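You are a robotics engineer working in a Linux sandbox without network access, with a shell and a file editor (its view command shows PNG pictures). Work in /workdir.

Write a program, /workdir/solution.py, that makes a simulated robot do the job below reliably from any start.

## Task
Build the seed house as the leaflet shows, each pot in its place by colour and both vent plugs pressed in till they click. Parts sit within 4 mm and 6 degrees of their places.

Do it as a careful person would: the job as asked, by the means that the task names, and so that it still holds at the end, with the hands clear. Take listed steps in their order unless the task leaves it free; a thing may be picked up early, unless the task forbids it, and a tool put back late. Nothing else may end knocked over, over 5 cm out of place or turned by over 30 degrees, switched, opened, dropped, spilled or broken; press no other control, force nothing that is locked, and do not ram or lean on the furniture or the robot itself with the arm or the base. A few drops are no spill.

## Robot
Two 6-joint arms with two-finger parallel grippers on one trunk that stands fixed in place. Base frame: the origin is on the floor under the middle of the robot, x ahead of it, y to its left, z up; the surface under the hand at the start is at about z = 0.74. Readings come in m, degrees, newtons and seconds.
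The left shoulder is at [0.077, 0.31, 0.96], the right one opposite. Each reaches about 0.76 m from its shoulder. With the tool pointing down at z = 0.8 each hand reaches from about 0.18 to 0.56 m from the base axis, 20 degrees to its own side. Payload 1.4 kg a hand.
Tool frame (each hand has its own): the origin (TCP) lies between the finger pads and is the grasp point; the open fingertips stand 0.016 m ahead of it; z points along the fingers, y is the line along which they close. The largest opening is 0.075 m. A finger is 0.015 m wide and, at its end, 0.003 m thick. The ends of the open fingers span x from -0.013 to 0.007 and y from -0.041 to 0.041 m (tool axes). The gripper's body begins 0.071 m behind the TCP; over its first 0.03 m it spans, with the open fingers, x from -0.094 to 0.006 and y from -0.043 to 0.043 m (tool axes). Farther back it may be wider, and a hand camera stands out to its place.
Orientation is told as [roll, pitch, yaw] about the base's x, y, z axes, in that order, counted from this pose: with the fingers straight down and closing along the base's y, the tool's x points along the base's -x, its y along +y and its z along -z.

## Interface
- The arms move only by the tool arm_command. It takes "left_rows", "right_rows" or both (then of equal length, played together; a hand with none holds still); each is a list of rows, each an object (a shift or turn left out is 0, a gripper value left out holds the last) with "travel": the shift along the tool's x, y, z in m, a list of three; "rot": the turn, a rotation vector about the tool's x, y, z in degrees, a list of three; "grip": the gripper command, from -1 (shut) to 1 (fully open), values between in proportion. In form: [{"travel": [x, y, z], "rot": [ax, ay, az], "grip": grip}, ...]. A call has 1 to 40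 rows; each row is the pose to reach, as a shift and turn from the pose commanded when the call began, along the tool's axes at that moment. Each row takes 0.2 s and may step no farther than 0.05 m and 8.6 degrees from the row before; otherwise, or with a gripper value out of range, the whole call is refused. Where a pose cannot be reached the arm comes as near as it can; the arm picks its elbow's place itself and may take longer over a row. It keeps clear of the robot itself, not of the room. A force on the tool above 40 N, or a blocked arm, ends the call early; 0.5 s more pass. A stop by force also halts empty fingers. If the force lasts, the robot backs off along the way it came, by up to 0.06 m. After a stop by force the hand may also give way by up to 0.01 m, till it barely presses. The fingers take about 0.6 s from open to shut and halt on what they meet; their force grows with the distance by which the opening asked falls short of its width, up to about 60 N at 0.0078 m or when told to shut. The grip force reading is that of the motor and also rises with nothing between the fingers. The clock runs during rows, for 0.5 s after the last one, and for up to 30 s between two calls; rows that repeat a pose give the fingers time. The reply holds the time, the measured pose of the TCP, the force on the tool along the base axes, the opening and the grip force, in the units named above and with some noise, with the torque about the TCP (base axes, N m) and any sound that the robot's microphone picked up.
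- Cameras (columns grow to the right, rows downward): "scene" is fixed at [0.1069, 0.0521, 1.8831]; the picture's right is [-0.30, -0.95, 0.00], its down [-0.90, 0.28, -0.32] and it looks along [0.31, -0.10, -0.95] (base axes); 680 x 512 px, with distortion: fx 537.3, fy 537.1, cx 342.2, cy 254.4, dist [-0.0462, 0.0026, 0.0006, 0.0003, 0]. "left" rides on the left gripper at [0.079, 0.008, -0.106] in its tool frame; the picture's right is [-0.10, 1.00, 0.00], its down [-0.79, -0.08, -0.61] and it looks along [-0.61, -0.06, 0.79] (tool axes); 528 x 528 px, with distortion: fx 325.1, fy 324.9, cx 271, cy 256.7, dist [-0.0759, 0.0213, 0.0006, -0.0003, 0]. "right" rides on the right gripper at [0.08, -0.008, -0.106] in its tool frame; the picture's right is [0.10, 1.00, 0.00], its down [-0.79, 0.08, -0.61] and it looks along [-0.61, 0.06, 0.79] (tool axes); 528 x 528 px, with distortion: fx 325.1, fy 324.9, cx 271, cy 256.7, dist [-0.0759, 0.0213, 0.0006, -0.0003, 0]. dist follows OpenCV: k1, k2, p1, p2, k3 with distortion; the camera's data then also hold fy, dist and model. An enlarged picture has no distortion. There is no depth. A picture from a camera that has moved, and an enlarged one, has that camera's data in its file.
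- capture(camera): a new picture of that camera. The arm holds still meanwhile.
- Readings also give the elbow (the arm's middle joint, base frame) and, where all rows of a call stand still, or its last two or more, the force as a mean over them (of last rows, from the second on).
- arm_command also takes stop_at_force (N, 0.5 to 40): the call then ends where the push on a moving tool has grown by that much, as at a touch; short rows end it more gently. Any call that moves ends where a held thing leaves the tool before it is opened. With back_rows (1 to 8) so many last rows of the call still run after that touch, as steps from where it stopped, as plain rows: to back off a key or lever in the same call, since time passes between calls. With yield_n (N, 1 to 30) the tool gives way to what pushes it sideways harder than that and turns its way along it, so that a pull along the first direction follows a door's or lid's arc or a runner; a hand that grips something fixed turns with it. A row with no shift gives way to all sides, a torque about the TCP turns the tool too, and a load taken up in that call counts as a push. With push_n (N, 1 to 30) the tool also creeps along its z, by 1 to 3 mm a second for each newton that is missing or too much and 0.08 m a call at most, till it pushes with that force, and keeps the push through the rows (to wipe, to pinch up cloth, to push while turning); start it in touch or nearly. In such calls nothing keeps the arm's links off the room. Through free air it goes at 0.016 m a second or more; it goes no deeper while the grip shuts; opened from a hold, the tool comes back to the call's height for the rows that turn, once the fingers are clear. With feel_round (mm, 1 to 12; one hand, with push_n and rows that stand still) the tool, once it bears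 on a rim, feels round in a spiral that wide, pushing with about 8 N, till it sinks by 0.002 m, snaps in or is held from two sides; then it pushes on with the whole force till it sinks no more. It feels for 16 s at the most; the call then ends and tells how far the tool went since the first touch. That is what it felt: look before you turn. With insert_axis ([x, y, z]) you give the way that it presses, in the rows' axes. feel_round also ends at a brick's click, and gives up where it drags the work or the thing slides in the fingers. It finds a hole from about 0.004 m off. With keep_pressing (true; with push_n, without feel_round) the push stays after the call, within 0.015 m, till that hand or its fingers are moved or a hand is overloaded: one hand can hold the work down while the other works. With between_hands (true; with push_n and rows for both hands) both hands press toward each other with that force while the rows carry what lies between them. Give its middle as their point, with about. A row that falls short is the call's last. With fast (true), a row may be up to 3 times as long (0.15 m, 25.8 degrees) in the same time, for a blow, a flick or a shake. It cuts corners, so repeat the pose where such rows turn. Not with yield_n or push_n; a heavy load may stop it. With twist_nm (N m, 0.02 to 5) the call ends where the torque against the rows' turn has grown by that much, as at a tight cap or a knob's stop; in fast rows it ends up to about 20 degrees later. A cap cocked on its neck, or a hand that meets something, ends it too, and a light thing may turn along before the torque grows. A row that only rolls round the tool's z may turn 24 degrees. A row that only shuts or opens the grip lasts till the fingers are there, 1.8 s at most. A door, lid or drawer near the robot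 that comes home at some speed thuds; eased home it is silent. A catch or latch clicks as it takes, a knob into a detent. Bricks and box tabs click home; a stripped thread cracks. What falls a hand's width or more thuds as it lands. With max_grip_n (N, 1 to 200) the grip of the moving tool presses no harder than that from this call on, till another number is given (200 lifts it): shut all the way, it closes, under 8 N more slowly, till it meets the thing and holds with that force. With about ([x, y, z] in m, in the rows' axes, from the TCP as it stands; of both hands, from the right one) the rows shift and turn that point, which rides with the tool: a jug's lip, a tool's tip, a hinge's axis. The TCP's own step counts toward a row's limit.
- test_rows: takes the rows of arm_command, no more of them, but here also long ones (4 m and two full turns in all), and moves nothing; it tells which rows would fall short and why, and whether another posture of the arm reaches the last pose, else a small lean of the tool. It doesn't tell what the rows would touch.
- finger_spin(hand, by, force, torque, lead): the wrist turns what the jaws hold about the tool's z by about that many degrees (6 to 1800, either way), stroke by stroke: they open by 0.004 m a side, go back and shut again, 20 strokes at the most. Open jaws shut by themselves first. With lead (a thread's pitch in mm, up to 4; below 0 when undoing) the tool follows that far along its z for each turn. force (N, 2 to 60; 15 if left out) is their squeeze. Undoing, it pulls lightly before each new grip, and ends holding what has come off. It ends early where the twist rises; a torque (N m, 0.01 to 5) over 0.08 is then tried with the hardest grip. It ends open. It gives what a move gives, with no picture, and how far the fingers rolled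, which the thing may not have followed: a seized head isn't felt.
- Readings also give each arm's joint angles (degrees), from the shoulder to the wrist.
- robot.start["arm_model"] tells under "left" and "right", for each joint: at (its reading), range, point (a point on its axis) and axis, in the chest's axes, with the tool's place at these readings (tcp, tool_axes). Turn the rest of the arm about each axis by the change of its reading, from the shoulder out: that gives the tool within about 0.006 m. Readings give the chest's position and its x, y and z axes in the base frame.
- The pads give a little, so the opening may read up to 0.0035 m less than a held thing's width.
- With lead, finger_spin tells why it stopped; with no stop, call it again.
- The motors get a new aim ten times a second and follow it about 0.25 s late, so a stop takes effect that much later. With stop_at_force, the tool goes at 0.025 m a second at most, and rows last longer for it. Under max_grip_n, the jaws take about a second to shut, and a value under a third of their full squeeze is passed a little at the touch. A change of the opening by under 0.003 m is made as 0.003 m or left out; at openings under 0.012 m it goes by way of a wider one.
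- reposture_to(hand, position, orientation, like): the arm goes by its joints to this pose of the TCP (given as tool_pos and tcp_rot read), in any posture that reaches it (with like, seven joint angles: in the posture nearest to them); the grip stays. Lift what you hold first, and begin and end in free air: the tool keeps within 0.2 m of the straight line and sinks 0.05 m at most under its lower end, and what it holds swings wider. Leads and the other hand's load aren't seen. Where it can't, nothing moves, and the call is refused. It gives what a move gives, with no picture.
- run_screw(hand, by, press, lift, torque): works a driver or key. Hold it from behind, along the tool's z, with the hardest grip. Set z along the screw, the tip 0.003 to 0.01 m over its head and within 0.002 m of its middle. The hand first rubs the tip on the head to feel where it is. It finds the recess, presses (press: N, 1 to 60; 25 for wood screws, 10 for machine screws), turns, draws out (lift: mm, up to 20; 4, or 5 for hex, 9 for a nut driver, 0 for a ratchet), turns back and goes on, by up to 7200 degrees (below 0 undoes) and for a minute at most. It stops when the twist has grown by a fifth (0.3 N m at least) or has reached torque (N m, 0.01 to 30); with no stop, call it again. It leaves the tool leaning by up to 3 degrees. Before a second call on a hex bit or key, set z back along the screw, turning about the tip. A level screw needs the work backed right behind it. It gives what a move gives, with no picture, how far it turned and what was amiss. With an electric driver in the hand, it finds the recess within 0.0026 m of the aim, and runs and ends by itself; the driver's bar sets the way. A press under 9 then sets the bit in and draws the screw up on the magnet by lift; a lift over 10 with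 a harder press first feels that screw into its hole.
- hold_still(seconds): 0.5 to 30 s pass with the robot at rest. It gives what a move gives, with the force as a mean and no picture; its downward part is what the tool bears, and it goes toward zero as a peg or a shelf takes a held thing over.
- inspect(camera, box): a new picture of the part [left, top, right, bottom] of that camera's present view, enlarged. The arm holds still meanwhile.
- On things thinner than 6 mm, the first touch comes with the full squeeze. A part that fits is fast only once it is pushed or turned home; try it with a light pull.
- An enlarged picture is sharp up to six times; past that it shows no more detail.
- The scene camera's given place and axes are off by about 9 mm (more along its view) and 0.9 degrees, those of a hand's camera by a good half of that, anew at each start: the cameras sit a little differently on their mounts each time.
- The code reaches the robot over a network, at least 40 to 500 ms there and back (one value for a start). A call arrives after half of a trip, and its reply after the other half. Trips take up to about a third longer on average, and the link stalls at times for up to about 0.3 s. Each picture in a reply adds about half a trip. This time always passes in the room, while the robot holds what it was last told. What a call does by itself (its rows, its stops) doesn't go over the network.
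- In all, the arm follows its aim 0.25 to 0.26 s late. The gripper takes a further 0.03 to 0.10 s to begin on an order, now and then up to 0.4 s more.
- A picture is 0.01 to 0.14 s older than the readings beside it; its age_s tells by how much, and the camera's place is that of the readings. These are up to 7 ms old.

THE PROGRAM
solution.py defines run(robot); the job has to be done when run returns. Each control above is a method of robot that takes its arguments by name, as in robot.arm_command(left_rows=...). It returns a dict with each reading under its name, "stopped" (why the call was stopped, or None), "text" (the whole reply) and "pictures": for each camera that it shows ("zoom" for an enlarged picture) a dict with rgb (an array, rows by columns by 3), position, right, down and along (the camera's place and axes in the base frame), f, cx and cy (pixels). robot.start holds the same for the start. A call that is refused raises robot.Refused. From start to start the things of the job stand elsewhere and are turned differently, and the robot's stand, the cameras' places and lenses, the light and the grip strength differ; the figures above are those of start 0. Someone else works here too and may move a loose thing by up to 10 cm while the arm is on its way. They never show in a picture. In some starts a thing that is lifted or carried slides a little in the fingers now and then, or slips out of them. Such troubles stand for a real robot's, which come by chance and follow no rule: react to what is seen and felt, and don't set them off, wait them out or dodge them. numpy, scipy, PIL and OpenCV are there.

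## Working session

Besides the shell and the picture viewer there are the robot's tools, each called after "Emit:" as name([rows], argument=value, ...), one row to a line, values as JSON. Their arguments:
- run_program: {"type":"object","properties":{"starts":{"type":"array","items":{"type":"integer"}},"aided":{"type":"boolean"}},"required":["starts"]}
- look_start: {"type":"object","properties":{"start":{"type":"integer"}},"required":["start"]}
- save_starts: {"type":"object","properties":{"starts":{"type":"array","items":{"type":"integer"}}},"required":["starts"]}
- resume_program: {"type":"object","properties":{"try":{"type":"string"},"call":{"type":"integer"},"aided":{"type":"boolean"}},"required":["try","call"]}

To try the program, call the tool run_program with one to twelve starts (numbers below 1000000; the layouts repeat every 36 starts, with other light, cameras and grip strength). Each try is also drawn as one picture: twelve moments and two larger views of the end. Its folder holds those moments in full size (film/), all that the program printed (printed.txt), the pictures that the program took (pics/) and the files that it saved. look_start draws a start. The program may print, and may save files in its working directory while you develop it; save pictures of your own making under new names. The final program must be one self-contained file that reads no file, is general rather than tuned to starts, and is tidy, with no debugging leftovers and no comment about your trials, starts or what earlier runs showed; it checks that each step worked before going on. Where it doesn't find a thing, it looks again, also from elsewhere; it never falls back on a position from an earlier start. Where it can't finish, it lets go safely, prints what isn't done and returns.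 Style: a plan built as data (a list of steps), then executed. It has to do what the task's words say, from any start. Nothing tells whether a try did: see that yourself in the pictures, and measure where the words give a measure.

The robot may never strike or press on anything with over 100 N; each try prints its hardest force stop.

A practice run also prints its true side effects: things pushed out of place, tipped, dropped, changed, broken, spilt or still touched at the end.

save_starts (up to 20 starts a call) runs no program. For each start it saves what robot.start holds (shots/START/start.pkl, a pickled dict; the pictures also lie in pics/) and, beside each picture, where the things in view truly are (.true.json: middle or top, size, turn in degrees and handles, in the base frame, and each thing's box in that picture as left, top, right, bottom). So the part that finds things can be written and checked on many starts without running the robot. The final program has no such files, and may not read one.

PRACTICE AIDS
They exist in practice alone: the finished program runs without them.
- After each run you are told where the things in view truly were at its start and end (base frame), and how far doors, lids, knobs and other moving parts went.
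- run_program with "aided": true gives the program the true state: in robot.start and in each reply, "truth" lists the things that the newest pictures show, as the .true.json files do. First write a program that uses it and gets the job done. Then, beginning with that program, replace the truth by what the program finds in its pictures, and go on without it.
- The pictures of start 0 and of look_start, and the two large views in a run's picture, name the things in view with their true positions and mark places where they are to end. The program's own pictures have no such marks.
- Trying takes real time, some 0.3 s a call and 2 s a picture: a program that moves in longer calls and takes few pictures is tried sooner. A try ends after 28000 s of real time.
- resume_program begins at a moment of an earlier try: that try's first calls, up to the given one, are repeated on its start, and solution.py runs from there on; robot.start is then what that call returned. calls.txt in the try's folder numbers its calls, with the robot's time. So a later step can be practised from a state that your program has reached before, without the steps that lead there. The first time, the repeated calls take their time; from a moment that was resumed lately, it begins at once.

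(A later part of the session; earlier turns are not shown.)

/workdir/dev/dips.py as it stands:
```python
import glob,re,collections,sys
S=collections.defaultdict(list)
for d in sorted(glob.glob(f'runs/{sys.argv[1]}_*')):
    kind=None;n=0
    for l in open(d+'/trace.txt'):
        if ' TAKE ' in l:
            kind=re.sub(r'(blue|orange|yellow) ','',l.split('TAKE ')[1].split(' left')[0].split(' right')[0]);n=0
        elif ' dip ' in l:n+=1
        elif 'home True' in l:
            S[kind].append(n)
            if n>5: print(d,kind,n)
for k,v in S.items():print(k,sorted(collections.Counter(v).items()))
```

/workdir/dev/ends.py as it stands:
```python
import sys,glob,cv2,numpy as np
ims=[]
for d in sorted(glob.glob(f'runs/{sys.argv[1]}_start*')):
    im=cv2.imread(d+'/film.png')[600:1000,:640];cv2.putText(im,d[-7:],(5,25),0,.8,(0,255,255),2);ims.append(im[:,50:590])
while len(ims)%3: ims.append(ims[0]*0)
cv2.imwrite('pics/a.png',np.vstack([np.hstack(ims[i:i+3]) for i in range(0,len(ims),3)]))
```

Emit:
run_program(starts=[182,186,183,192,193,194,195,196,197,198,199,200])

```text
start 182: the program ran to its end; ended at 1032 s after 582 calls; force stops 0; side effects: none; picture: runs/062_start182/film.png
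truly, at the start (base frame, m): seed house base middle [0.495, 0.036, 0.754], turned 87.0 degrees; seedling pot middle [0.226, 0.125, 0.763], turned -10.0 degrees; seedling pot middle [0.353, 0.135, 0.763], turned -3.0 degrees; seedling pot middle [0.379, 0.376, 0.763], turned 21.0 degrees; seedling pot middle [0.466, 0.292, 0.763], turned -23.0 degrees; seedling pot middle [0.222, 0.261, 0.763], turned 93.0 degrees; seedling pot middle [0.33, 0.237, 0.763], turned 132.0 degrees; corner post middle [0.465, -0.349, 0.808], turned -65.0 degrees; corner post middle [0.512, -0.327, 0.808], turned -65.0 degrees; corner post middle [0.418, -0.371, 0.808], turned -65.0 degrees; corner post middle [0.371, -0.393, 0.808], turned -65.0 degrees; long pane middle [0.392, -0.246, 0.796], turned -3.0 degrees; long pane middle [0.394, -0.21, 0.796], turned -3.0 degrees; short pane middle [0.396, -0.174, 0.796], turned -3.0 degrees; short pane middle [0.398, -0.138, 0.796], turned -3.0 degrees; seed house roof middle [0.396, 0.549, 0.758], turned 167.0 degrees
truly, at the end (base frame, m): seed house base middle [0.365, 0.039, 0.754], turned 81.0 degrees; seedling pot middle [0.321, -0.018, 0.773], turned -95.0 degrees; seedling pot middle [0.331, 0.044, 0.773], turned -57.0 degrees; seedling pot middle [0.341, 0.107, 0.773], turned -79.0 degrees; seedling pot middle [0.384, -0.029, 0.773], turned -48.0 degrees; seedling pot middle [0.394, 0.033, 0.773], turned 174.0 degrees; seedling pot middle [0.405, 0.097, 0.773], turned -178.0 degrees; corner post middle [0.272, -0.053, 0.808], turned -10.0 degrees; corner post middle [0.421, -0.078, 0.809], turned -100.0 degrees; corner post middle [0.307, 0.155, 0.808], turned -9.0 degrees; corner post middle [0.455, 0.13, 0.808], turned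 -10.0 degrees; long pane middle [0.437, 0.025, 0.818], turned 81.0 degrees; long pane middle [0.29, 0.05, 0.818], turned 80.0 degrees; short pane middle [0.347, -0.066, 0.818], turned -10.0 degrees; short pane middle [0.381, 0.143, 0.818], turned -10.0 degrees; seed house roof middle [0.363, 0.038, 0.881], turned 80.0 degrees
The seed house is built.

start 186: the program ran to its end; ended at 1025 s after 634 calls; force stops 0; side effects: none; picture: runs/062_start186/film.png
truly, at the start (base frame, m): seed house base middle [0.446, -0.002, 0.754], turned -91.0 degrees; seedling pot middle [0.275, 0.147, 0.763], turned 137.0 degrees; seedling pot middle [0.471, 0.176, 0.763], turned -42.0 degrees; seedling pot middle [0.312, 0.266, 0.763], turned -175.0 degrees; seedling pot middle [0.493, 0.285, 0.763], turned 34.0 degrees; seedling pot middle [0.398, 0.288, 0.763], turned 96.0 degrees; seedling pot middle [0.35, 0.194, 0.763], turned 174.0 degrees; corner post middle [0.418, -0.385, 0.808], turned -74.0 degrees; corner post middle [0.468, -0.37, 0.808], turned -74.0 degrees; corner post middle [0.368, -0.4, 0.808], turned -74.0 degrees; corner post middle [0.319, -0.414, 0.808], turned -74.0 degrees; long pane middle [0.481, -0.288, 0.796], turned 13.0 degrees; long pane middle [0.473, -0.253, 0.796], turned 13.0 degrees; short pane middle [0.465, -0.218, 0.796], turned 13.0 degrees; short pane middle [0.458, -0.183, 0.796], turned 13.0 degrees; seed house roof middle [0.394, 0.481, 0.758], turned -68.0 degrees
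truly, at the end (base frame, m): seed house base middle [0.336, -0.019, 0.754], turned -90.0 degrees; seedling pot middle [0.304, -0.018, 0.773], turned 78.0 degrees; seedling pot middle [0.304, -0.082, 0.773], turned -163.0 degrees; seedling pot middle [0.305, 0.047, 0.773], turned 169.0 degrees; seedling pot middle [0.368, -0.082, 0.773], turned -27.0 degrees; seedling pot middle [0.368, 0.047, 0.773], turned 51.0 degrees; seedling pot middle [0.368, -0.018, 0.773], turned 101.0 degrees; corner post middle [0.412, -0.124, 0.808], turned -90.0 degrees; corner post middle [0.262, 0.086, 0.808], turned 0.0 degrees; corner post middle [0.262, -0.124, 0.808], turned -90.0 degrees; corner post middle [0.412, 0.087, 0.808], turned 0.0 degrees; long pane middle [0.412, -0.019, 0.818], turned 90.0 degrees; short pane middle [0.338, 0.086, 0.818], turned 0.0 degrees; short pane middle [0.338, -0.124, 0.818], turned 0.0 degrees; seed house roof middle [0.336, -0.019, 0.881], turned 90.0 degrees; vent plug middle [0.336, -0.087, 0.882], turned 121.0 degrees
put the roof on: the base is not where it was
The seed house is built.

start 183: the program ran to its end; ended at 1287 s after 782 calls; force stops 0; side effects: none; picture: runs/062_start183/film.png
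truly, at the start (base frame, m): seed house base middle [0.526, 0.065, 0.754], turned 3.0 degrees; seedling pot middle [0.315, 0.267, 0.763], turned -16.0 degrees; seedling pot middle [0.489, 0.263, 0.763], turned -68.0 degrees; seedling pot middle [0.338, 0.356, 0.763], turned -140.0 degrees; seedling pot middle [0.549, 0.378, 0.763], turned 58.0 degrees; seedling pot middle [0.471, 0.339, 0.763], turned 109.0 degrees; seedling pot middle [0.328, 0.179, 0.763], turned -116.0 degrees; corner post middle [0.456, -0.279, 0.808], turned -100.0 degrees; corner post middle [0.508, -0.288, 0.808], turned -100.0 degrees; corner post middle [0.405, -0.271, 0.808], turned -100.0 degrees; corner post middle [0.354, -0.262, 0.808], turned -100.0 degrees; long pane middle [0.589, -0.188, 0.796], turned 6.0 degrees; long pane middle [0.586, -0.152, 0.796], turned 6.0 degrees; short pane middle [0.582, -0.117, 0.796], turned 6.0 degrees; short pane middle [0.579, -0.081, 0.796], turned 6.0 degrees; seed house roof middle [0.509, 0.573, 0.758], turned -127.0 degrees
truly, at the end (base frame, m): seed house base middle [0.364, -0.059, 0.754], turned 89.0 degrees; seedling pot middle [0.395, 0.005, 0.773], turned -61.0 degrees; seedling pot middle [0.33, -0.122, 0.773], turned -32.0 degrees; seedling pot middle [0.331, 0.006, 0.773], turned -155.0 degrees; seedling pot middle [0.394, -0.122, 0.773], turned -18.0 degrees; seedling pot middle [0.331, -0.058, 0.773], turned -41.0 degrees; seedling pot middle [0.394, -0.059, 0.773], turned -162.0 degrees; corner post middle [0.437, -0.165, 0.808], turned -91.0 degrees; corner post middle [0.287, -0.163, 0.808], turned -91.0 degrees; corner post middle [0.439, 0.045, 0.808], turned -91.0 degrees; long pane middle [0.438, -0.06, 0.818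], turned 89.0 degrees; short pane middle [0.362, -0.165, 0.818], turned -1.0 degrees; seed house roof middle [0.363, -0.06, 0.881], turned 89.0 degrees; vent plug middle [0.364, 0.008, 0.882], turned 74.0 degrees; vent plug middle [0.363, -0.128, 0.882], turned -82.0 degrees; post holder middle [0.43, -0.275, 0.753], turned -99.0 degrees
set the front row of pots: the orange pot is not where it was
set the front row of pots: the base is not where it was
slide the short panes in: the short pane does not go in
The seed house is built.

start 192: the program ran to its end; ended at 1163 s after 664 calls; force stops 0; side effects: none; picture: runs/062_start192/film.png
truly, at the start (base frame, m): seed house base middle [0.358, 0.001, 0.754], turned -90.0 degrees; seedling pot middle [0.207, 0.155, 0.763], turned 63.0 degrees; seedling pot middle [0.371, 0.18, 0.763], turned -43.0 degrees; seedling pot middle [0.185, 0.26, 0.763], turned -68.0 degrees; seedling pot middle [0.371, 0.256, 0.763], turned 51.0 degrees; seedling pot middle [0.257, 0.255, 0.763], turned 89.0 degrees; seedling pot middle [0.292, 0.18, 0.763], turned 156.0 degrees; corner post middle [0.42, -0.386, 0.808], turned -56.0 degrees; corner post middle [0.463, -0.357, 0.808], turned -56.0 degrees; corner post middle [0.377, -0.415, 0.808], turned -56.0 degrees; corner post middle [0.334, -0.444, 0.808], turned -56.0 degrees; long pane middle [0.355, -0.281, 0.796], turned 0.0 degrees; long pane middle [0.355, -0.245, 0.796], turned 0.0 degrees; short pane middle [0.355, -0.209, 0.796], turned 0.0 degrees; short pane middle [0.355, -0.173, 0.796], turned 0.0 degrees; seed house roof middle [0.261, 0.432, 0.758], turned 86.0 degrees
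truly, at the end (base frame, m): seed house base middle [0.358, 0.001, 0.754], turned -90.0 degrees; seedling pot middle [0.326, 0.002, 0.773], turned -87.0 degrees; seedling pot middle [0.391, 0.001, 0.773], turned -88.0 degrees; seedling pot middle [0.326, 0.066, 0.773], turned 142.0 degrees; seedling pot middle [0.391, -0.061, 0.773], turned -9.0 degrees; seedling pot middle [0.39, 0.066, 0.773], turned 119.0 degrees; seedling pot middle [0.326, -0.062, 0.773], turned 8.0 degrees; corner post middle [0.284, -0.104, 0.808], turned 0.0 degrees; corner post middle [0.434, -0.103, 0.808], turned -90.0 degrees; corner post middle [0.284, 0.106, 0.808], turned 0.0 degrees; corner post middle [0.434, 0.106, 0.808], turned 0.0 degrees; long pane middle [0.434, 0.002, 0.818], turned 90.0 degrees; long pane middle [0.283, 0.001, 0.818], turned 90.0 degrees; short pane middle [0.36, -0.104, 0.818], turned 0.0 degrees; short pane middle [0.358, 0.107, 0.818], turned 0.0 degrees; seed house roof middle [0.358, 0.003, 0.881], turned -90.0 degrees
set the front row of pots: the orange pot is not where it was
The seed house is built.

start 193: the program ran to its end; ended at 1221 s after 598 calls; force stops 0; side effects: none; picture: runs/062_start193/film.png
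truly, at the start (base frame, m): seed house base middle [0.324, 0.095, 0.754], turned 94.0 degrees; seedling pot middle [0.285, 0.295, 0.763], turned -24.0 degrees; seedling pot middle [0.566, 0.238, 0.763], turned 42.0 degrees; seedling pot middle [0.282, 0.443, 0.763], turned -38.0 degrees; seedling pot middle [0.494, 0.353, 0.763], turned 59.0 degrees; seedling pot middle [0.488, 0.264, 0.763], turned 75.0 degrees; seedling pot middle [0.377, 0.322, 0.763], turned 154.0 degrees; corner post middle [0.374, -0.239, 0.808], turned -90.0 degrees; corner post middle [0.426, -0.239, 0.808], turned -90.0 degrees; corner post middle [0.322, -0.238, 0.808], turned -90.0 degrees; corner post middle [0.27, -0.238, 0.808], turned -90.0 degrees; long pane middle [0.513, -0.133, 0.796], turned -8.0 degrees; long pane middle [0.519, -0.097, 0.796], turned -8.0 degrees; short pane middle [0.524, -0.062, 0.796], turned -8.0 degrees; short pane middle [0.529, -0.026, 0.796], turned -8.0 degrees; seed house roof middle [0.495, 0.606, 0.758], turned 33.0 degrees
truly, at the end (base frame, m): seed house base middle [0.324, 0.095, 0.754], turned 94.0 degrees; seedling pot middle [0.295, 0.03, 0.773], turned -34.0 degrees; seedling pot middle [0.35, 0.161, 0.773], turned 91.0 degrees; seedling pot middle [0.286, 0.157, 0.773], turned -154.0 degrees; seedling pot middle [0.359, 0.034, 0.773], turned 33.0 degrees; seedling pot middle [0.354, 0.097, 0.773], turned 169.0 degrees; seedling pot middle [0.291, 0.094, 0.773], turned 83.0 degrees; corner post middle [0.242, 0.195, 0.808], turned -87.0 degrees; corner post middle [0.406, -0.005, 0.808], turned -86.0 degrees; corner post middle [0.256, -0.015, 0.808], turned 4.0 degrees; corner post middle [0.392, 0.205, 0.808], turned 4.0 degrees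; long pane middle [0.248, 0.09, 0.818], turned 94.0 degrees; long pane middle [0.398, 0.099, 0.818], turned 94.0 degrees; short pane middle [0.331, -0.01, 0.818], turned 4.0 degrees; short pane middle [0.317, 0.2, 0.818], turned 4.0 degrees; seed house roof middle [0.323, 0.095, 0.881], turned -86.0 degrees
slide the short panes in: the left arm fell short: out of reach
The seed house is built.

start 194: the program ran to its end; ended at 1008 s after 601 calls; force stops 0; side effects: none; picture: runs/062_start194/film.png
truly, at the start (base frame, m): seed house base middle [0.432, -0.007, 0.754], turned -85.0 degrees; seedling pot middle [0.237, 0.091, 0.763], turned 66.0 degrees; seedling pot middle [0.421, 0.18, 0.763], turned -43.0 degrees; seedling pot middle [0.264, 0.165, 0.763], turned 1.0 degrees; seedling pot middle [0.386, 0.289, 0.763], turned 43.0 degrees; seedling pot middle [0.24, 0.273, 0.763], turned 168.0 degrees; seedling pot middle [0.336, 0.175, 0.763], turned 148.0 degrees; corner post middle [0.47, -0.369, 0.808], turned -83.0 degrees; corner post middle [0.522, -0.362, 0.808], turned -83.0 degrees; corner post middle [0.418, -0.375, 0.808], turned -83.0 degrees; corner post middle [0.367, -0.382, 0.808], turned -83.0 degrees; long pane middle [0.433, -0.295, 0.796], turned 3.0 degrees; long pane middle [0.431, -0.259, 0.796], turned 3.0 degrees; short pane middle [0.429, -0.223, 0.796], turned 3.0 degrees; short pane middle [0.427, -0.187, 0.796], turned 3.0 degrees; seed house roof middle [0.58, 0.41, 0.758], turned -175.0 degrees
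truly, at the end (base frame, m): seed house base middle [0.337, -0.02, 0.754], turned -89.0 degrees; seedling pot middle [0.367, 0.045, 0.773], turned 96.0 degrees; seedling pot middle [0.369, -0.019, 0.773], turned -87.0 degrees; seedling pot middle [0.304, 0.043, 0.773], turned 63.0 degrees; seedling pot middle [0.369, -0.083, 0.773], turned -16.0 degrees; seedling pot middle [0.305, -0.019, 0.773], turned 94.0 degrees; seedling pot middle [0.306, -0.083, 0.773], turned 28.0 degrees; corner post middle [0.415, -0.124, 0.808], turned -89.0 degrees; corner post middle [0.264, -0.126, 0.808], turned -88.0 degrees; corner post middle [0.26, 0.084, 0.808], turned 1.0 degrees; corner post middle [0.411, 0.086, 0.808], turned -89.0 degrees; long pane middle [0.412, -0.02, 0.818], turned 91.0 degrees; long pane middle [0.262, -0.022, 0.818], turned 91.0 degrees; short pane middle [0.336, 0.085, 0.818], turned 1.0 degrees; short pane middle [0.338, -0.125, 0.818], turned 1.0 degrees; seed house roof middle [0.337, -0.021, 0.881], turned 91.0 degrees
The seed house is built.

start 195: the program ran to its end; ended at 1574 s after 881 calls; force stops 0; side effects: none; picture: runs/062_start195/film.png
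truly, at the start (base frame, m): seed house base middle [0.536, 0.06, 0.754], turned -5.0 degrees; seedling pot middle [0.401, 0.215, 0.763], turned -71.0 degrees; seedling pot middle [0.638, 0.223, 0.763], turned -67.0 degrees; seedling pot middle [0.393, 0.309, 0.763], turned -14.0 degrees; seedling pot middle [0.61, 0.305, 0.763], turned 57.0 degrees; seedling pot middle [0.504, 0.302, 0.763], turned 96.0 degrees; seedling pot middle [0.495, 0.23, 0.763], turned 173.0 degrees; corner post middle [0.522, -0.361, 0.808], turned -96.0 degrees; corner post middle [0.574, -0.367, 0.808], turned -96.0 degrees; corner post middle [0.47, -0.355, 0.808], turned -96.0 degrees; corner post middle [0.419, -0.349, 0.808], turned -96.0 degrees; long pane middle [0.473, -0.232, 0.796], turned 19.0 degrees; long pane middle [0.461, -0.198, 0.796], turned 19.0 degrees; short pane middle [0.449, -0.164, 0.796], turned 19.0 degrees; short pane middle [0.438, -0.13, 0.796], turned 19.0 degrees; seed house roof middle [0.585, 0.515, 0.758], turned -52.0 degrees
truly, at the end (base frame, m): seed house base middle [0.43, 0.022, 0.754], turned 1.0 degrees; seedling pot middle [0.364, 0.054, 0.773], turned -100.0 degrees; seedling pot middle [0.494, -0.007, 0.773], turned -110.0 degrees; seedling pot middle [0.492, 0.057, 0.773], turned -27.0 degrees; seedling pot middle [0.365, -0.01, 0.773], turned -2.0 degrees; seedling pot middle [0.43, -0.008, 0.773], turned 53.0 degrees; seedling pot middle [0.428, 0.056, 0.773], turned -171.0 degrees; corner post middle [0.533, 0.101, 0.808], turned -89.0 degrees; corner post middle [0.537, -0.05, 0.808], turned -88.0 degrees; long pane middle [0.432, -0.052, 0.818], turned 1.0 degrees; long pane middle [0.428, 0.098, 0.818], turned 2.0 degrees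; short pane middle [0.535, 0.026, 0.818], turned 91.0 degrees; seed house roof middle [0.431, 0.023, 0.881], turned -178.0 degrees; vent plug middle [0.499, 0.025, 0.882], turned 69.0 degrees; vent plug middle [0.363, 0.021, 0.882], turned 122.0 degrees; post holder middle [0.493, -0.358, 0.753], turned -96.0 degrees
stand the posts in their sockets: the post does not go in
slide the long panes in: the right arm fell short: out of reach
The seed house is built.

start 196: the program ran to its end; ended at 1185 s after 607 calls; force stops 0; side effects: none; picture: runs/062_start196/film.png
truly, at the start (base frame, m): seed house base middle [0.5, -0.011, 0.754], turned -15.0 degrees; seedling pot middle [0.294, 0.136, 0.763], turned -155.0 degrees; seedling pot middle [0.496, 0.171, 0.763], turned -48.0 degrees; seedling pot middle [0.323, 0.288, 0.763], turned -165.0 degrees; seedling pot middle [0.466, 0.258, 0.763], turned 53.0 degrees; seedling pot middle [0.393, 0.256, 0.763], turned 98.0 degrees; seedling pot middle [0.412, 0.176, 0.763], turned 149.0 degrees; corner post middle [0.51, -0.414, 0.808], turned -102.0 degrees; corner post middle [0.561, -0.425, 0.808], turned -102.0 degrees; corner post middle [0.459, -0.403, 0.808], turned -102.0 degrees; corner post middle [0.409, -0.392, 0.808], turned -102.0 degrees; long pane middle [0.445, -0.288, 0.796], turned 4.0 degrees; long pane middle [0.442, -0.252, 0.796], turned 4.0 degrees; short pane middle [0.439, -0.216, 0.796], turned 4.0 degrees; short pane middle [0.437, -0.18, 0.796], turned 4.0 degrees; seed house roof middle [0.437, 0.436, 0.758], turned -3.0 degrees
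truly, at the end (base frame, m): seed house base middle [0.355, -0.035, 0.754], turned 2.0 degrees; seedling pot middle [0.29, -0.003, 0.773], turned 177.0 degrees; seedling pot middle [0.419, -0.064, 0.773], turned -76.0 degrees; seedling pot middle [0.292, -0.067, 0.773], turned 136.0 degrees; seedling pot middle [0.417, 0.0, 0.773], turned 69.0 degrees; seedling pot middle [0.356, -0.065, 0.773], turned 70.0 degrees; seedling pot middle [0.353, -0.002, 0.773], turned 151.0 degrees; corner post middle [0.248, 0.038, 0.808], turned 2.0 degrees; corner post middle [0.253, -0.113, 0.808], turned -88.0 degrees; corner post middle [0.462, -0.107, 0.808], turned -88.0 degrees; corner post middle [0.458, 0.043, 0.808], turned -89.0 degrees; long pane middle [0.353, 0.04, 0.818], turned 2.0 degrees; long pane middle [0.357, -0.11, 0.818], turned 2.0 degrees; short pane middle [0.46, -0.032, 0.818], turned 91.0 degrees; seed house roof middle [0.356, -0.035, 0.881], turned 2.0 degrees; vent plug middle [0.288, -0.037, 0.882], turned -42.0 degrees
The seed house is built.

start 197: the program ran to its end; ended at 1251 s after 786 calls; force stops 0; side effects: none; picture: runs/062_start197/film.png
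truly, at the start (base frame, m): seed house base middle [0.309, -0.035, 0.754], turned 179.0 degrees; seedling pot middle [0.245, 0.172, 0.763], turned 178.0 degrees; seedling pot middle [0.507, 0.082, 0.763], turned -40.0 degrees; seedling pot middle [0.232, 0.278, 0.763], turned 84.0 degrees; seedling pot middle [0.504, 0.192, 0.763], turned 107.0 degrees; seedling pot middle [0.45, 0.309, 0.763], turned 96.0 degrees; seedling pot middle [0.315, 0.159, 0.763], turned -4.0 degrees; corner post middle [0.429, -0.385, 0.808], turned -100.0 degrees; corner post middle [0.48, -0.394, 0.808], turned -100.0 degrees; corner post middle [0.377, -0.376, 0.808], turned -100.0 degrees; corner post middle [0.326, -0.368, 0.808], turned -100.0 degrees; long pane middle [0.472, -0.3, 0.796], turned -2.0 degrees; long pane middle [0.473, -0.264, 0.796], turned -2.0 degrees; short pane middle [0.474, -0.228, 0.796], turned -2.0 degrees; short pane middle [0.476, -0.192, 0.796], turned -2.0 degrees; seed house roof middle [0.346, 0.489, 0.758], turned -10.0 degrees
truly, at the end (base frame, m): seed house base middle [0.359, -0.043, 0.754], turned -180.0 degrees; seedling pot middle [0.358, -0.012, 0.773], turned -136.0 degrees; seedling pot middle [0.294, -0.012, 0.773], turned -173.0 degrees; seedling pot middle [0.422, -0.011, 0.773], turned -155.0 degrees; seedling pot middle [0.296, -0.076, 0.773], turned 107.0 degrees; seedling pot middle [0.423, -0.075, 0.773], turned 51.0 degrees; seedling pot middle [0.36, -0.077, 0.773], turned 11.0 degrees; corner post middle [0.254, 0.031, 0.808], turned 1.0 degrees; corner post middle [0.254, -0.12, 0.808], turned -90.0 degrees; corner post middle [0.465, -0.119, 0.808], turned -90.0 degrees; corner post middle [0.464, 0.031, 0.808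], turned -89.0 degrees; long pane middle [0.359, 0.031, 0.818], turned 0.0 degrees; long pane middle [0.359, -0.119, 0.818], turned 0.0 degrees; short pane middle [0.464, -0.043, 0.818], turned 90.0 degrees; seed house roof middle [0.359, -0.044, 0.881], turned 0.0 degrees; vent plug middle [0.427, -0.044, 0.882], turned 4.0 degrees
put the roof on: the left arm fell short: stopped in row 8 (left hand): the held thing left the tool; the commanded pose is now the measured one
The seed house is built.

start 198: the program ran to its end; ended at 1133 s after 775 calls; force stops 0; side effects: none; picture: runs/062_start198/film.png
truly, at the start (base frame, m): seed house base middle [0.494, 0.136, 0.754], turned -89.0 degrees; seedling pot middle [0.302, 0.24, 0.763], turned 129.0 degrees; seedling pot middle [0.445, 0.313, 0.763], turned -33.0 degrees; seedling pot middle [0.381, 0.555, 0.763], turned -166.0 degrees; seedling pot middle [0.524, 0.336, 0.763], turned 32.0 degrees; seedling pot middle [0.377, 0.415, 0.763], turned 150.0 degrees; seedling pot middle [0.362, 0.319, 0.763], turned -97.0 degrees; corner post middle [0.55, -0.272, 0.808], turned -114.0 degrees; corner post middle [0.597, -0.294, 0.808], turned -114.0 degrees; corner post middle [0.502, -0.251, 0.808], turned -114.0 degrees; corner post middle [0.455, -0.229, 0.808], turned -114.0 degrees; long pane middle [0.452, -0.145, 0.796], turned -3.0 degrees; long pane middle [0.453, -0.109, 0.796], turned -3.0 degrees; short pane middle [0.455, -0.073, 0.796], turned -3.0 degrees; short pane middle [0.457, -0.037, 0.796], turned -3.0 degrees; seed house roof middle [0.581, 0.607, 0.758], turned 56.0 degrees
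truly, at the end (base frame, m): seed house base middle [0.303, 0.138, 0.754], turned -90.0 degrees; seedling pot middle [0.271, 0.139, 0.773], turned 80.0 degrees; seedling pot middle [0.336, 0.139, 0.773], turned -109.0 degrees; seedling pot middle [0.334, 0.074, 0.773], turned 88.0 degrees; seedling pot middle [0.271, 0.202, 0.773], turned 92.0 degrees; seedling pot middle [0.336, 0.202, 0.773], turned 45.0 degrees; seedling pot middle [0.271, 0.075, 0.773], turned -173.0 degrees; corner post middle [0.378, 0.032, 0.808], turned 0.0 degrees; corner post middle [0.38, 0.242, 0.808], turned 0.0 degrees; long pane middle [0.379, 0.138, 0.818], turned -91.0 degrees; short pane middle [0.303, 0.033, 0.818], turned 0.0 degrees; short pane middle [0.305, 0.243, 0.818], turned 0.0 degrees; seed house roof middle [0.304, 0.138, 0.881], turned -90.0 degrees; vent plug middle [0.304, 0.206, 0.882], turned -70.0 degrees; vent plug middle [0.304, 0.07, 0.882], turned -175.0 degrees; post holder middle [0.524, -0.262, 0.753], turned -114.0 degrees
set the base within reach: the blue pot is not where it was
The seed house is built.

start 199: the program ran to its end; ended at 972 s after 580 calls; force stops 0; side effects: none; picture: runs/062_start199/film.png
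truly, at the start (base frame, m): seed house base middle [0.445, 0.155, 0.754], turned 9.0 degrees; seedling pot middle [0.263, 0.257, 0.763], turned 171.0 degrees; seedling pot middle [0.491, 0.311, 0.763], turned -180.0 degrees; seedling pot middle [0.27, 0.449, 0.763], turned -152.0 degrees; seedling pot middle [0.426, 0.385, 0.763], turned 53.0 degrees; seedling pot middle [0.344, 0.42, 0.763], turned 173.0 degrees; seedling pot middle [0.343, 0.336, 0.763], turned 131.0 degrees; corner post middle [0.518, -0.254, 0.808], turned -79.0 degrees; corner post middle [0.569, -0.245, 0.808], turned -79.0 degrees; corner post middle [0.467, -0.264, 0.808], turned -79.0 degrees; corner post middle [0.416, -0.274, 0.808], turned -79.0 degrees; long pane middle [0.383, -0.119, 0.796], turned 17.0 degrees; long pane middle [0.373, -0.084, 0.796], turned 17.0 degrees; short pane middle [0.362, -0.05, 0.796], turned 17.0 degrees; short pane middle [0.351, -0.015, 0.796], turned 17.0 degrees; seed house roof middle [0.505, 0.637, 0.758], turned 118.0 degrees
truly, at the end (base frame, m): seed house base middle [0.341, 0.141, 0.754], turned 1.0 degrees; seedling pot middle [0.276, 0.174, 0.773], turned 169.0 degrees; seedling pot middle [0.404, 0.111, 0.773], turned 137.0 degrees; seedling pot middle [0.277, 0.11, 0.773], turned 87.0 degrees; seedling pot middle [0.403, 0.174, 0.773], turned 24.0 degrees; seedling pot middle [0.34, 0.111, 0.773], turned 100.0 degrees; seedling pot middle [0.339, 0.174, 0.773], turned 117.0 degrees; corner post middle [0.447, 0.068, 0.808], turned -89.0 degrees; corner post middle [0.237, 0.065, 0.808], turned 1.0 degrees; corner post middle [0.235, 0.215, 0.808], turned 1.0 degrees; corner post middle [0.445, 0.218, 0.808], turned 1.0 degrees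; long pane middle [0.342, 0.066, 0.818], turned 1.0 degrees; long pane middle [0.34, 0.217, 0.818], turned 1.0 degrees; short pane middle [0.446, 0.144, 0.818], turned -89.0 degrees; seed house roof middle [0.34, 0.142, 0.881], turned 1.0 degrees; vent plug middle [0.272, 0.142, 0.882], turned 176.0 degrees
The seed house is built.

start 200: the program ran to its end; ended at 1465 s after 975 calls; force stops 0; side effects: none; picture: runs/062_start200/film.png
truly, at the start (base frame, m): seed house base middle [0.457, 0.088, 0.754], turned -2.0 degrees; seedling pot middle [0.361, 0.361, 0.763], turned -155.0 degrees; seedling pot middle [0.466, 0.253, 0.763], turned -12.0 degrees; seedling pot middle [0.299, 0.275, 0.763], turned -142.0 degrees; seedling pot middle [0.469, 0.378, 0.763], turned 28.0 degrees; seedling pot middle [0.376, 0.446, 0.763], turned -113.0 degrees; seedling pot middle [0.388, 0.265, 0.763], turned 149.0 degrees; corner post middle [0.567, -0.32, 0.808], turned -115.0 degrees; corner post middle [0.614, -0.343, 0.808], turned -115.0 degrees; corner post middle [0.52, -0.298, 0.808], turned -115.0 degrees; corner post middle [0.473, -0.276, 0.808], turned -115.0 degrees; long pane middle [0.44, -0.182, 0.796], turned -6.0 degrees; long pane middle [0.444, -0.146, 0.796], turned -6.0 degrees; short pane middle [0.449, -0.11, 0.796], turned -6.0 degrees; short pane middle [0.453, -0.075, 0.796], turned -6.0 degrees; seed house roof middle [0.588, 0.599, 0.758], turned 147.0 degrees
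truly, at the end (base frame, m): seed house base middle [0.386, 0.079, 0.754], turned 17.0 degrees; seedling pot middle [0.395, 0.05, 0.773], turned 58.0 degrees; seedling pot middle [0.455, 0.069, 0.773], turned -99.0 degrees; seedling pot middle [0.436, 0.129, 0.773], turned -170.0 degrees; seedling pot middle [0.333, 0.031, 0.773], turned -58.0 degrees; seedling pot middle [0.314, 0.092, 0.773], turned 160.0 degrees; seedling pot middle [0.375, 0.111, 0.773], turned 121.0 degrees; corner post middle [0.508, 0.039, 0.808], turned -73.0 degrees; corner post middle [0.262, 0.12, 0.808], turned 17.0 degrees; corner post middle [0.308, -0.023, 0.808], turned 17.0 degrees; corner post middle [0.463, 0.183, 0.808], turned -73.0 degrees; long pane middle [0.409, 0.008, 0.818], turned 17.0 degrees; long pane middle [0.364, 0.152, 0.818], turned 17.0 degrees; short pane middle [0.285, 0.049, 0.818], turned 108.0 degrees; short pane middle [0.485, 0.111, 0.818], turned -73.0 degrees; seed house roof middle [0.385, 0.08, 0.881], turned 17.0 degrees
set the base within reach: the left arm fell short: out of reach
set the front row of pots: the base is not where it was
stand the posts in their sockets: the post does not sit in its place
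stand the posts in their sockets: the post does not sit in its place
put the roof on: the left arm fell short: stopped in row 7 (left hand): the held thing left the tool; the commanded pose is now the measured one
The seed house is built.
```

```bash
cd /workdir; grep -H "RESET\|LEANS\|TROUBLE\|  ! " runs/062_*/trace.txt | grep -v "snap" | sed 's/runs.062_start//;s/.trace.txt//' | cut -c1-260; python3 dev/dips.py 062; for d in runs/062_*; do echo $d $(grep -c "heard: snap" $d/trace.txt) $(grep HUES $d/trace.txt | sed -n '1p;$p' | tr -d "'(), "); done; python3 dev/ends.py 062; cp pics/a.png pics/ends.png; python3 dev/colours.py 062
```

```text
182: 308    LEANS
183: 166   TROUBLE the orange pot is not where it was
183: 180   TROUBLE the base is not where it was
183: 282    LEANS
183: 553   TROUBLE the short pane does not go in
186: 337    LEANS
186: 513   TROUBLE the base is not where it was
186: 603   RESET moved [-0.06 -0.33  0.5  -0.16  0.09  0.04] [-40.  -5. 108.  63.  -1.  -5.]
192: 184   TROUBLE the orange pot is not where it was
192: 348    LEANS
192: 494    LEANS
193: 133    LEANS
193: 205   RESET moved [-0.18  0.35 -0.68 -0.17 -0.13 -0.27] [-40.  -4. 108.  62.   1.  -0.]
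193: 275   RESET moved [ 0.1  -0.46 -0.32  0.18 -0.07  0.3 ] [ 40.  -5. 108.  68.   1.   2.]
193: 404    LEANS
193: 418   ! arm_command None ['left hand out of reach, approached as far as the arm can: row 6 (row 6: the arm would meet the other arm; short by 0.009 m and 0.0 degrees)']
193: 419   RESET REFUSED [-27. -11. 129.  46.  13. -27.]
193: 419   TROUBLE the left arm fell short: out of reach
193: 429    LEANS
193: 490    LEANS
193: 548    LEANS
193: 565   RESET moved [ 0.08 -0.28 -0.58 -0.04 -0.09 -0.02] [-40.  -5. 108.  63.   1.  -0.]
194: 303    LEANS
194: 420    LEANS
194: 478   RESET moved [-0.06  0.1   0.46 -0.56  0.05 -0.04] [ -56.  -10.  147.   -8.    8. -105.]
194: 585   RESET moved [ 0.06 -0.37 -0.56 -0.17 -0.18  0.07] [-39.  -5. 108.  67.  -1.  -1.]
195: 192   RESET moved [-0.03 -0.43  0.61  0.22 -0.18  0.26] [-40.  -5. 108.  60.  -1.  -0.]
195: 364   TROUBLE the post does not go in
195: 569   ! arm_command None ['right hand out of reach, approached as far as the arm can: row 10 (row 10: the arm would meet the other arm; short by 0.007 m and 0.0 degrees)']
195: 570   RESET REFUSED [ 60.  40.  76.  35. -34.  51.]
195: 570   TROUBLE the right arm fell short: out of reach
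195: 844   RESET moved [-0.   -0.26  0.53 -0.07 -0.06  0.19] [-40.  -5. 108.  60.  -1.  -1.]
196: 222   RESET moved [-0.06 -0.54 -0.31  0.14  0.02  0.23] [-41.  -5. 108.  63.   1.   2.]
196: 296    LEANS
196: 353    LEANS
196: 390   RESET moved [-0.07 -0.31  0.48 -0.17 -0.01  0.02] [-59.  -6. 112.  45.   6. -95.]
197: 292    LEANS
197: 415    LEANS
197: 443   ! arm_command stopped in row 8 (left hand): the held thing left the tool; the commanded pose is now the measured one ['stopped in row 8 (left hand): the held thing left the tool; the commanded pose is now the measured one']
197: 444   RESET REFUSED [ 35.  22. 118.  28. -16.  43.]
197: 444   TROUBLE the left arm fell short: stopped in row 8 (left hand): the held thing left the tool; the commanded pose is now the measured one
197: 458   RESET moved [-0.12 -0.05 -0.02  0.61  0.1  -0.03] [ 47.  16. 142.  -6. -41.  44.]
197: 482    LEANS
197: 484    LEANS
197: 559    LEANS
197: 560   RESET moved [ 0.07 -0.02  0.06  0.29 -0.55  0.04] [-58.  26.  97.  31.  38. -47.]
197: 755   RESET moved [-0.1   0.46 -0.65  0.29 -0.02  0.1 ] [-40.  -5. 109.  65.   0.  -3.]
198:  63   TROUBLE the blue pot is not where it was
198: 103    LEANS
198: 160    LEANS
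198: 181    LEANS
198: 501    LEANS
198: 529    LEANS
198: 665   RESET moved [ 0.    0.22 -0.25  0.97  0.05 -0.02] [ 29.  63.  52.  32.  16. -25.]
198: 669    LEANS
198: 729   RESET moved [ 0.04  1.53 -0.6   0.78 -0.09  0.03] [ 8. 75. 23. 59.  3. -8.]
198: 732    LEANS
199: 104    LEANS
199: 210   RESET moved [-0.07 -0.49  0.41  0.16 -0.26  0.22] [-40.  -5. 108.  63.   1.  -3.]
199: 388    LEANS
199: 449    LEANS
199: 507   RESET moved [ 0.09 -0.03  0.73 -0.59 -0.1   0.09] [14. 65. 44. 64. -0.  4.]
199: 535    LEANS
200:  68   ! arm_command None ["left hand out of reach, approached as far as the arm can: row 1 (row 1: the arm can't take that pose from this posture; short by 0.0 m and 3.0 degrees)"]
200:  69   RESET REFUSED [-32.  41.  97.  37.   5. -48.]
200:  69   TROUBLE the left arm fell short: out of reach
200: 160   TROUBLE the base is not where it was
200: 202   RESET moved [-0.02 -0.09  0.48 -0.19 -0.   -0.02] [-40.  -6. 108.  66.  -0.  -1.]
200: 340   TROUBLE the post does not sit in its place
200: 479   TROUBLE the post does not sit in its place
200: 493    LEANS
200: 568   RESET moved [ 0.08 -0.14  0.46 -0.13 -0.11  0.06] [ -43.  -19.  144.   16.    2. -108.]
200: 701   ! arm_command stopped in row 7 (left hand): the held thing left the tool; the commanded pose is now the measured one ['stopped in row 7 (left hand): the held thing left the tool; the commanded pose is now the measured one']
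200: 702   RESET REFUSED [ 27.  68.  41.  40.  18. -23.]
200: 702   TROUBLE the left arm fell short: stopped in row 7 (left hand): the held thing left the tool; the commanded pose is now the measured one
200: 716   RESET moved [-0.13  0.08  0.05  1.    0.04  0.  ] [ 25.  53.  79.   4.  24. -19.]
200: 887   RESET moved [ 0.11  0.51  0.35  0.47  0.17 -0.12] [-13.   3. 117.  76.  59.  62.]
runs/062_start183 short pane 13
runs/062_start195 post 11
runs/062_start197 roof 6
runs/062_start198 short pane 9
runs/062_start200 roof 7
pot [(1, 70), (2, 2)]
post [(1, 27), (2, 13), (3, 3), (4, 4), (5, 2), (11, 1)]
long pane [(1, 16), (2, 7), (3, 1)]
short pane [(1, 18), (2, 1), (3, 1), (4, 2), (9, 1), (13, 1)]
roof [(1, 7), (2, 3), (6, 1), (7, 1)]
plug [(1, 23), (3, 1)]
runs/062_start182 2 56HUES[y53y50o22b-137o23b-137] 183HUES[y50y52o20b-136o21b-135]
runs/062_start183 2 54HUES[y47o20b-130y48o20b-132] 173HUES[y49o17b-134y44o17b-133]
runs/062_start186 2 57HUES[b-129y49o19b-131o22y50] 176HUES[b-135y45o17b-138o18y46]
runs/062_start192 2 80HUES[y47o21b-134o19b-134y44] 192HUES[y45o16b-136o19b-133y46]
runs/062_start193 2 81HUES[o21o22b-132b-130y46y49] 185HUES[o19o18b-132b-134y49y49]
runs/062_start194 2 57HUES[y48o20o20y49b-133b-137] 184HUES[y46o17o17y48b-134b-134]
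runs/062_start195 2 58HUES[y49y50o21b-138o27b-137] 173HUES[y52y48o17b-140o21b-128]
runs/062_start196 2 78HUES[o21b-130o21y48b-133y46] 194HUES[o18b-134o18y49b-133y49]
runs/062_start197 2 56HUES[b-132y49o19b-135o19y51] 176HUES[b-134y49o17b-136o16y48]
runs/062_start198 2 56HUES[o18b-134o21y50b-135y54] 194HUES[o18b-134o19y51b-136y49]
runs/062_start199 2 56HUES[b-135y49o20o19y49b-137] 191HUES[b-136y50o17o18y46b-136]
runs/062_start200 2 56HUES[o23b-136b-140o24y50y52] 183HUES[o21b-138b-137o20y53y52]Traceback (most recent call last):
  File "/workdir/dev/colours.py", line 19, in <module>
    T=B@shift(z=.056);q=best(Q,apply(T,lattice([-.08,0,.08],[-.05,.05],[0])),np.array([0,0,1.]))
                        ~~~~^^^^^^^^^^^^^^^^^^^^^^^^^^^^^^^^^^^^^^^^^^^^^^^^^^^^^^^^^^^^^^^^^^^^
  File "/workdir/dev/colours.py", line 9, in best
    return max(P,key=sc)
ValueError: max() iterable argument is empty
```

View /workdir/pics/a.png

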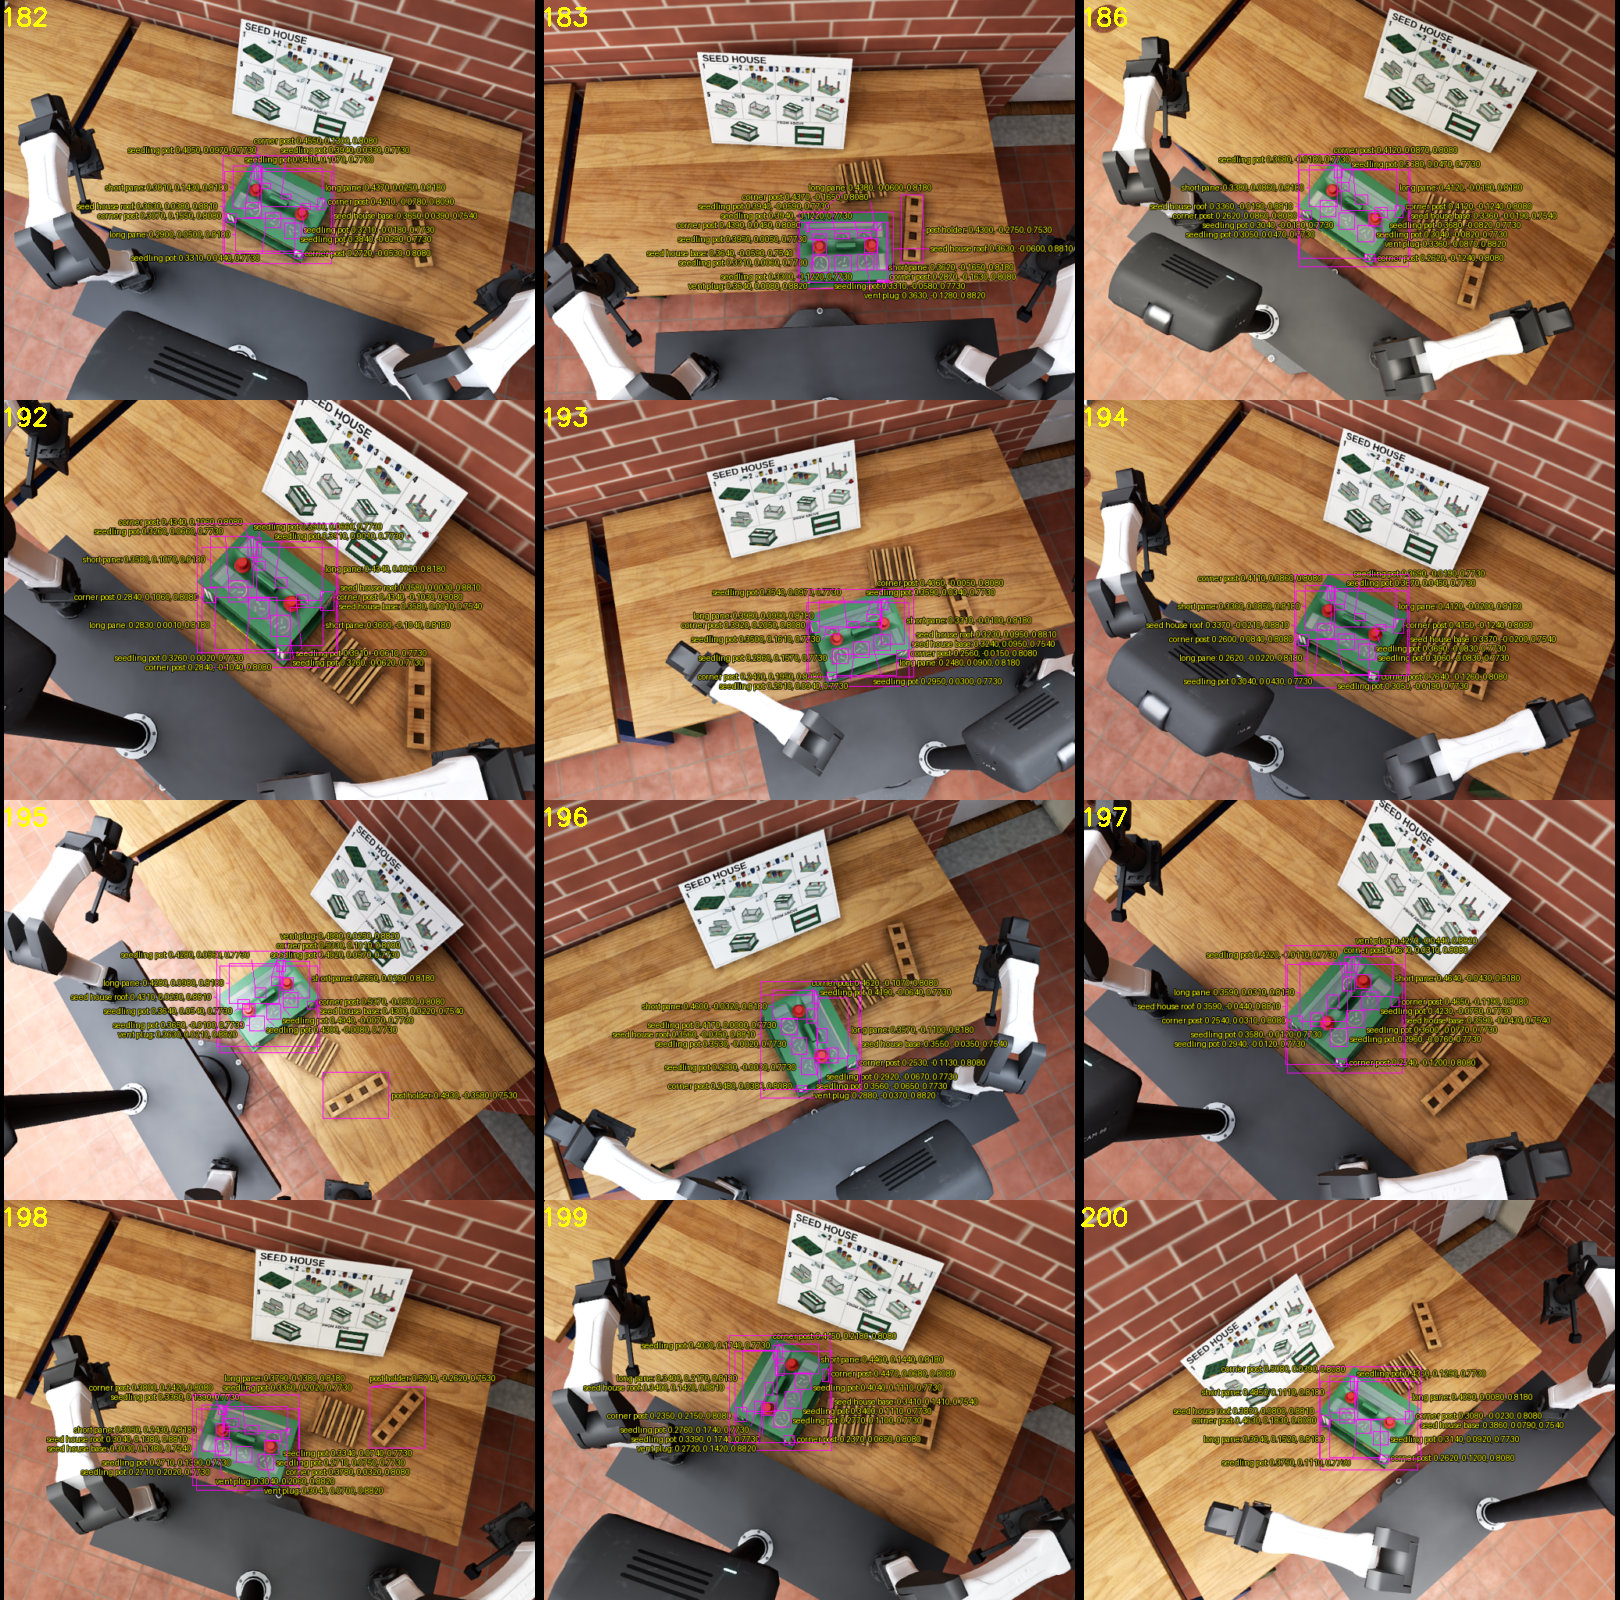

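```bash
cd /workdir && for s in 197 200; do grep -v "stops so far\|STATE" runs/062_start$s/trace.txt | sed -n '/STEP put the roof/,/ obs /p' | cut -c1-200; done; sed -n 436,448p runs/062_start197/calls.txt; sed -n 694,704p runs/062_start200/calls.txt; for b in 055 057 062; do echo $b; for d in runs/${b}_*; do sed -n '/STEP put the roof/,$p' $d/trace.txt | grep -m1 " obs " | sed 's/.*new//;s/miss.*//' | tr '\n' ' '; done; echo; done; grep -l "held thing left" runs/*/printed.txt
```

```text
 435 STEP put the roof on cpu 126
 435 TAKE roof left cost 0.07 lean 20 [0.34 0.49] -> [ 0.36 -0.04  0.86]
 440       fit roof 0.92 222 [-1.   0.7  1.8 -0.9 -0.3 -0. ] #233
 442   closed 0.0136 off [-1.8  0.   2.3 -0.5  0.2 -0.1]
 443   ! arm_command stopped in row 8 (left hand): the held thing left the tool; the commanded pose is now the measured one ['stopped in row 8 (left hand): the held thing left the tool; the commanded 
 444   RESET REFUSED [ 35.  22. 118.  28. -16.  43.]
 444   TROUBLE the left arm fell short: stopped in row 8 (left hand): the held thing left the tool; the commanded pose is now the measured one
 445   let go [-0.1  1.  -0.8] [-0.  -0.   0.  -0.1  0.1 -0.1]
 450       fit roof 0.42 349 [-9.3 14.1  0.7 -0.2  0.2 -0.1] #234
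 450       fit ? 0.83 340 [-0.5 -3.8  2.1 -0.4 -0.2 -2.2] #235
 450   FOUND roof [0.337, 0.488, 0.74] 0.0
 450 TAKE roof left cost 0.37 lean 50 [0.34 0.49] -> [ 0.36 -0.04  0.86]
 453       fit roof 0.74 247 [-1.  -2.1  2.  -1.2 -0.3  0.3] #236
 455   closed 0.0136 off [-0.7  0.   1.3 -0.2  0.  -0.2]
 457       fit roof 0.76 196 [-0.6 -0.1  0.2 -0.8 -0.1 -0. ] #237
 458   RESET moved [-0.12 -0.05 -0.02  0.61  0.1  -0.03] [ 47.  16. 142.  -6. -41.  44.]
 462       fit ? 0.7 687 [-1.9  0.7 -1.2  0.1 -0.2 -0.2] #238
 462       fit roof 0.91 637 [ 2.1  1.5 -0.   0.4  0.1 -0.2] #239
 462    obs [ 9.4 -2.7  9.3 -0.8 -1.4 -0.6] new [ 2.1  1.5 -0. ] miss [10.4 -4.3 -1.3] 
 693 STEP put the roof on cpu 177
 693 TAKE roof left cost 0.54 lean 35 [0.59 0.61] -> [0.38 0.08 0.86]
 698       fit roof 0.72 240 [ 1.7  4.8 -1.5  0.2 -0.4  0.8] #376
 700   closed 0.0538 off [ 0.   0.9 -0.4  0.   0.3  0.1]
 701   ! arm_command stopped in row 7 (left hand): the held thing left the tool; the commanded pose is now the measured one ['stopped in row 7 (left hand): the held thing left the tool; the commanded 
 702   RESET REFUSED [ 27.  68.  41.  40.  18. -23.]
 702   TROUBLE the left arm fell short: stopped in row 7 (left hand): the held thing left the tool; the commanded pose is now the measured one
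 703   let go [ 1.5  0.2 -0.3] [ 0.  -0.   0.2 -0.4  0.   0. ]
 708       fit roof 0.4 345 [ 5.   5.6 -0.2 -0.1  0.2 -0.4] #377
 708       fit ? 0.88 332 [ 0.9 -8.2  1.3  0.3 -0.1 -1.8] #378
 708   FOUND roof [0.576, 0.601, 0.74] 0.0
 708 TAKE roof left cost 1.01 lean 50 [0.58 0.6 ] -> [0.38 0.08 0.86]
 711       fit roof 0.84 247 [-0.1  2.5 -0.2 -0.4 -0.   0.3] #379
 713   closed 0.0536 off [ 0.   0.5 -0.1 -0.1  0.  -0. ]
 715       fit roof 0.73 194 [ 0.3 -1.2 -0.3  0.   0.1 -0.2] #380
 716   RESET moved [-0.13  0.08  0.05  1.    0.04  0.  ] [ 25.  53.  79.   4.  24. -19.]
 721       fit ? 0.8 526 [-6.7 -0.9 -2.2 -0.   0.6 -0.9] #381
 721       fit roof 0.91 672 [ 3.   1.5 -6.9 -1.  -0.6  1. ] #382
 721    obs [-3.2  5.9  3.7  0.8  0.2  0.7] new [ 3.   1.5 -6.9] miss [-3.9  6.5  1.9] 
436 823.8 s reposture_to
437 829.9 s arm_command
438 830.7 s reposture_to
439 835.1 s arm_command
440 835.2 s capture
441 838.5 s arm_command
442 840.0 s arm_command
443 841.8 s arm_command
444 842.6 s reposture_to
445 843.7 s hold_still
446 845.2 s arm_command
447 847.4 s arm_command
448 848.5 s hold_still
694 1119.3 s reposture_to
695 1126.1 s arm_command
696 1126.9 s reposture_to
697 1132.6 s arm_command
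698 1132.7 s capture
699 1136.1 s arm_command
700 1137.9 s arm_command
701 1140.1 s arm_command
702 1141.0 s reposture_to
703 1142.0 s hold_still
704 1143.8 s arm_command
055
 [ 0.8  4.4 -3.1]   [-0.6 -1.  -1. ]   [ 2.4 -0.3 -3.4]   [-0.5 -1.8  0.5]   [-3.7 -0.5 -8.2]   [ 1.   1.3 -3. ]   [ 1.9  0.1 -1.6]   [ 0.4 -1.5 -2. ]   [-4.5  2.6 -2.4]   [ 2.   0.2 -3.3]   [ 0.7 -1.2 -5.1]   [-0.8  2.9 -0.1]  
057
 [ 0.2  0.7 -1.3]   [-1.8  2.4 -3.1]   [-3.4 -0.  -5.5]   [ 1.   0.6 -1.6]   [-1.3 -1.4 -2.1]   [-2.1  0.5 -1.5]   [ 2.1 -0.6  0. ]   [ 0.4 -2.8  1.3]   [ 1.7 -1.1 -5.4]   [-2.4 -4.4 -3.7]   [-2.1  0.5 -1.8]  
062
 [-2.3 -0.1 -1.2]   [-4.5  4.8 -4.9]   [ 1.3  1.4 -1.6]   [ 1.3 -0.3 -0.1]   [1.7 0.  0.6]   [ 2.2 -0.2 -1.3]   [-1.  -2.7 -1.1]   [ 0.3  4.3 -3.3]   [ 2.1  1.5 -0. ]   [ 3.  -1.4 -0. ]   [-1.6 -2.9 -4.9]   [ 3.   1.5 -6.9]  
runs/039_start101/printed.txt
runs/062_start197/printed.txt
runs/062_start200/printed.txt
```

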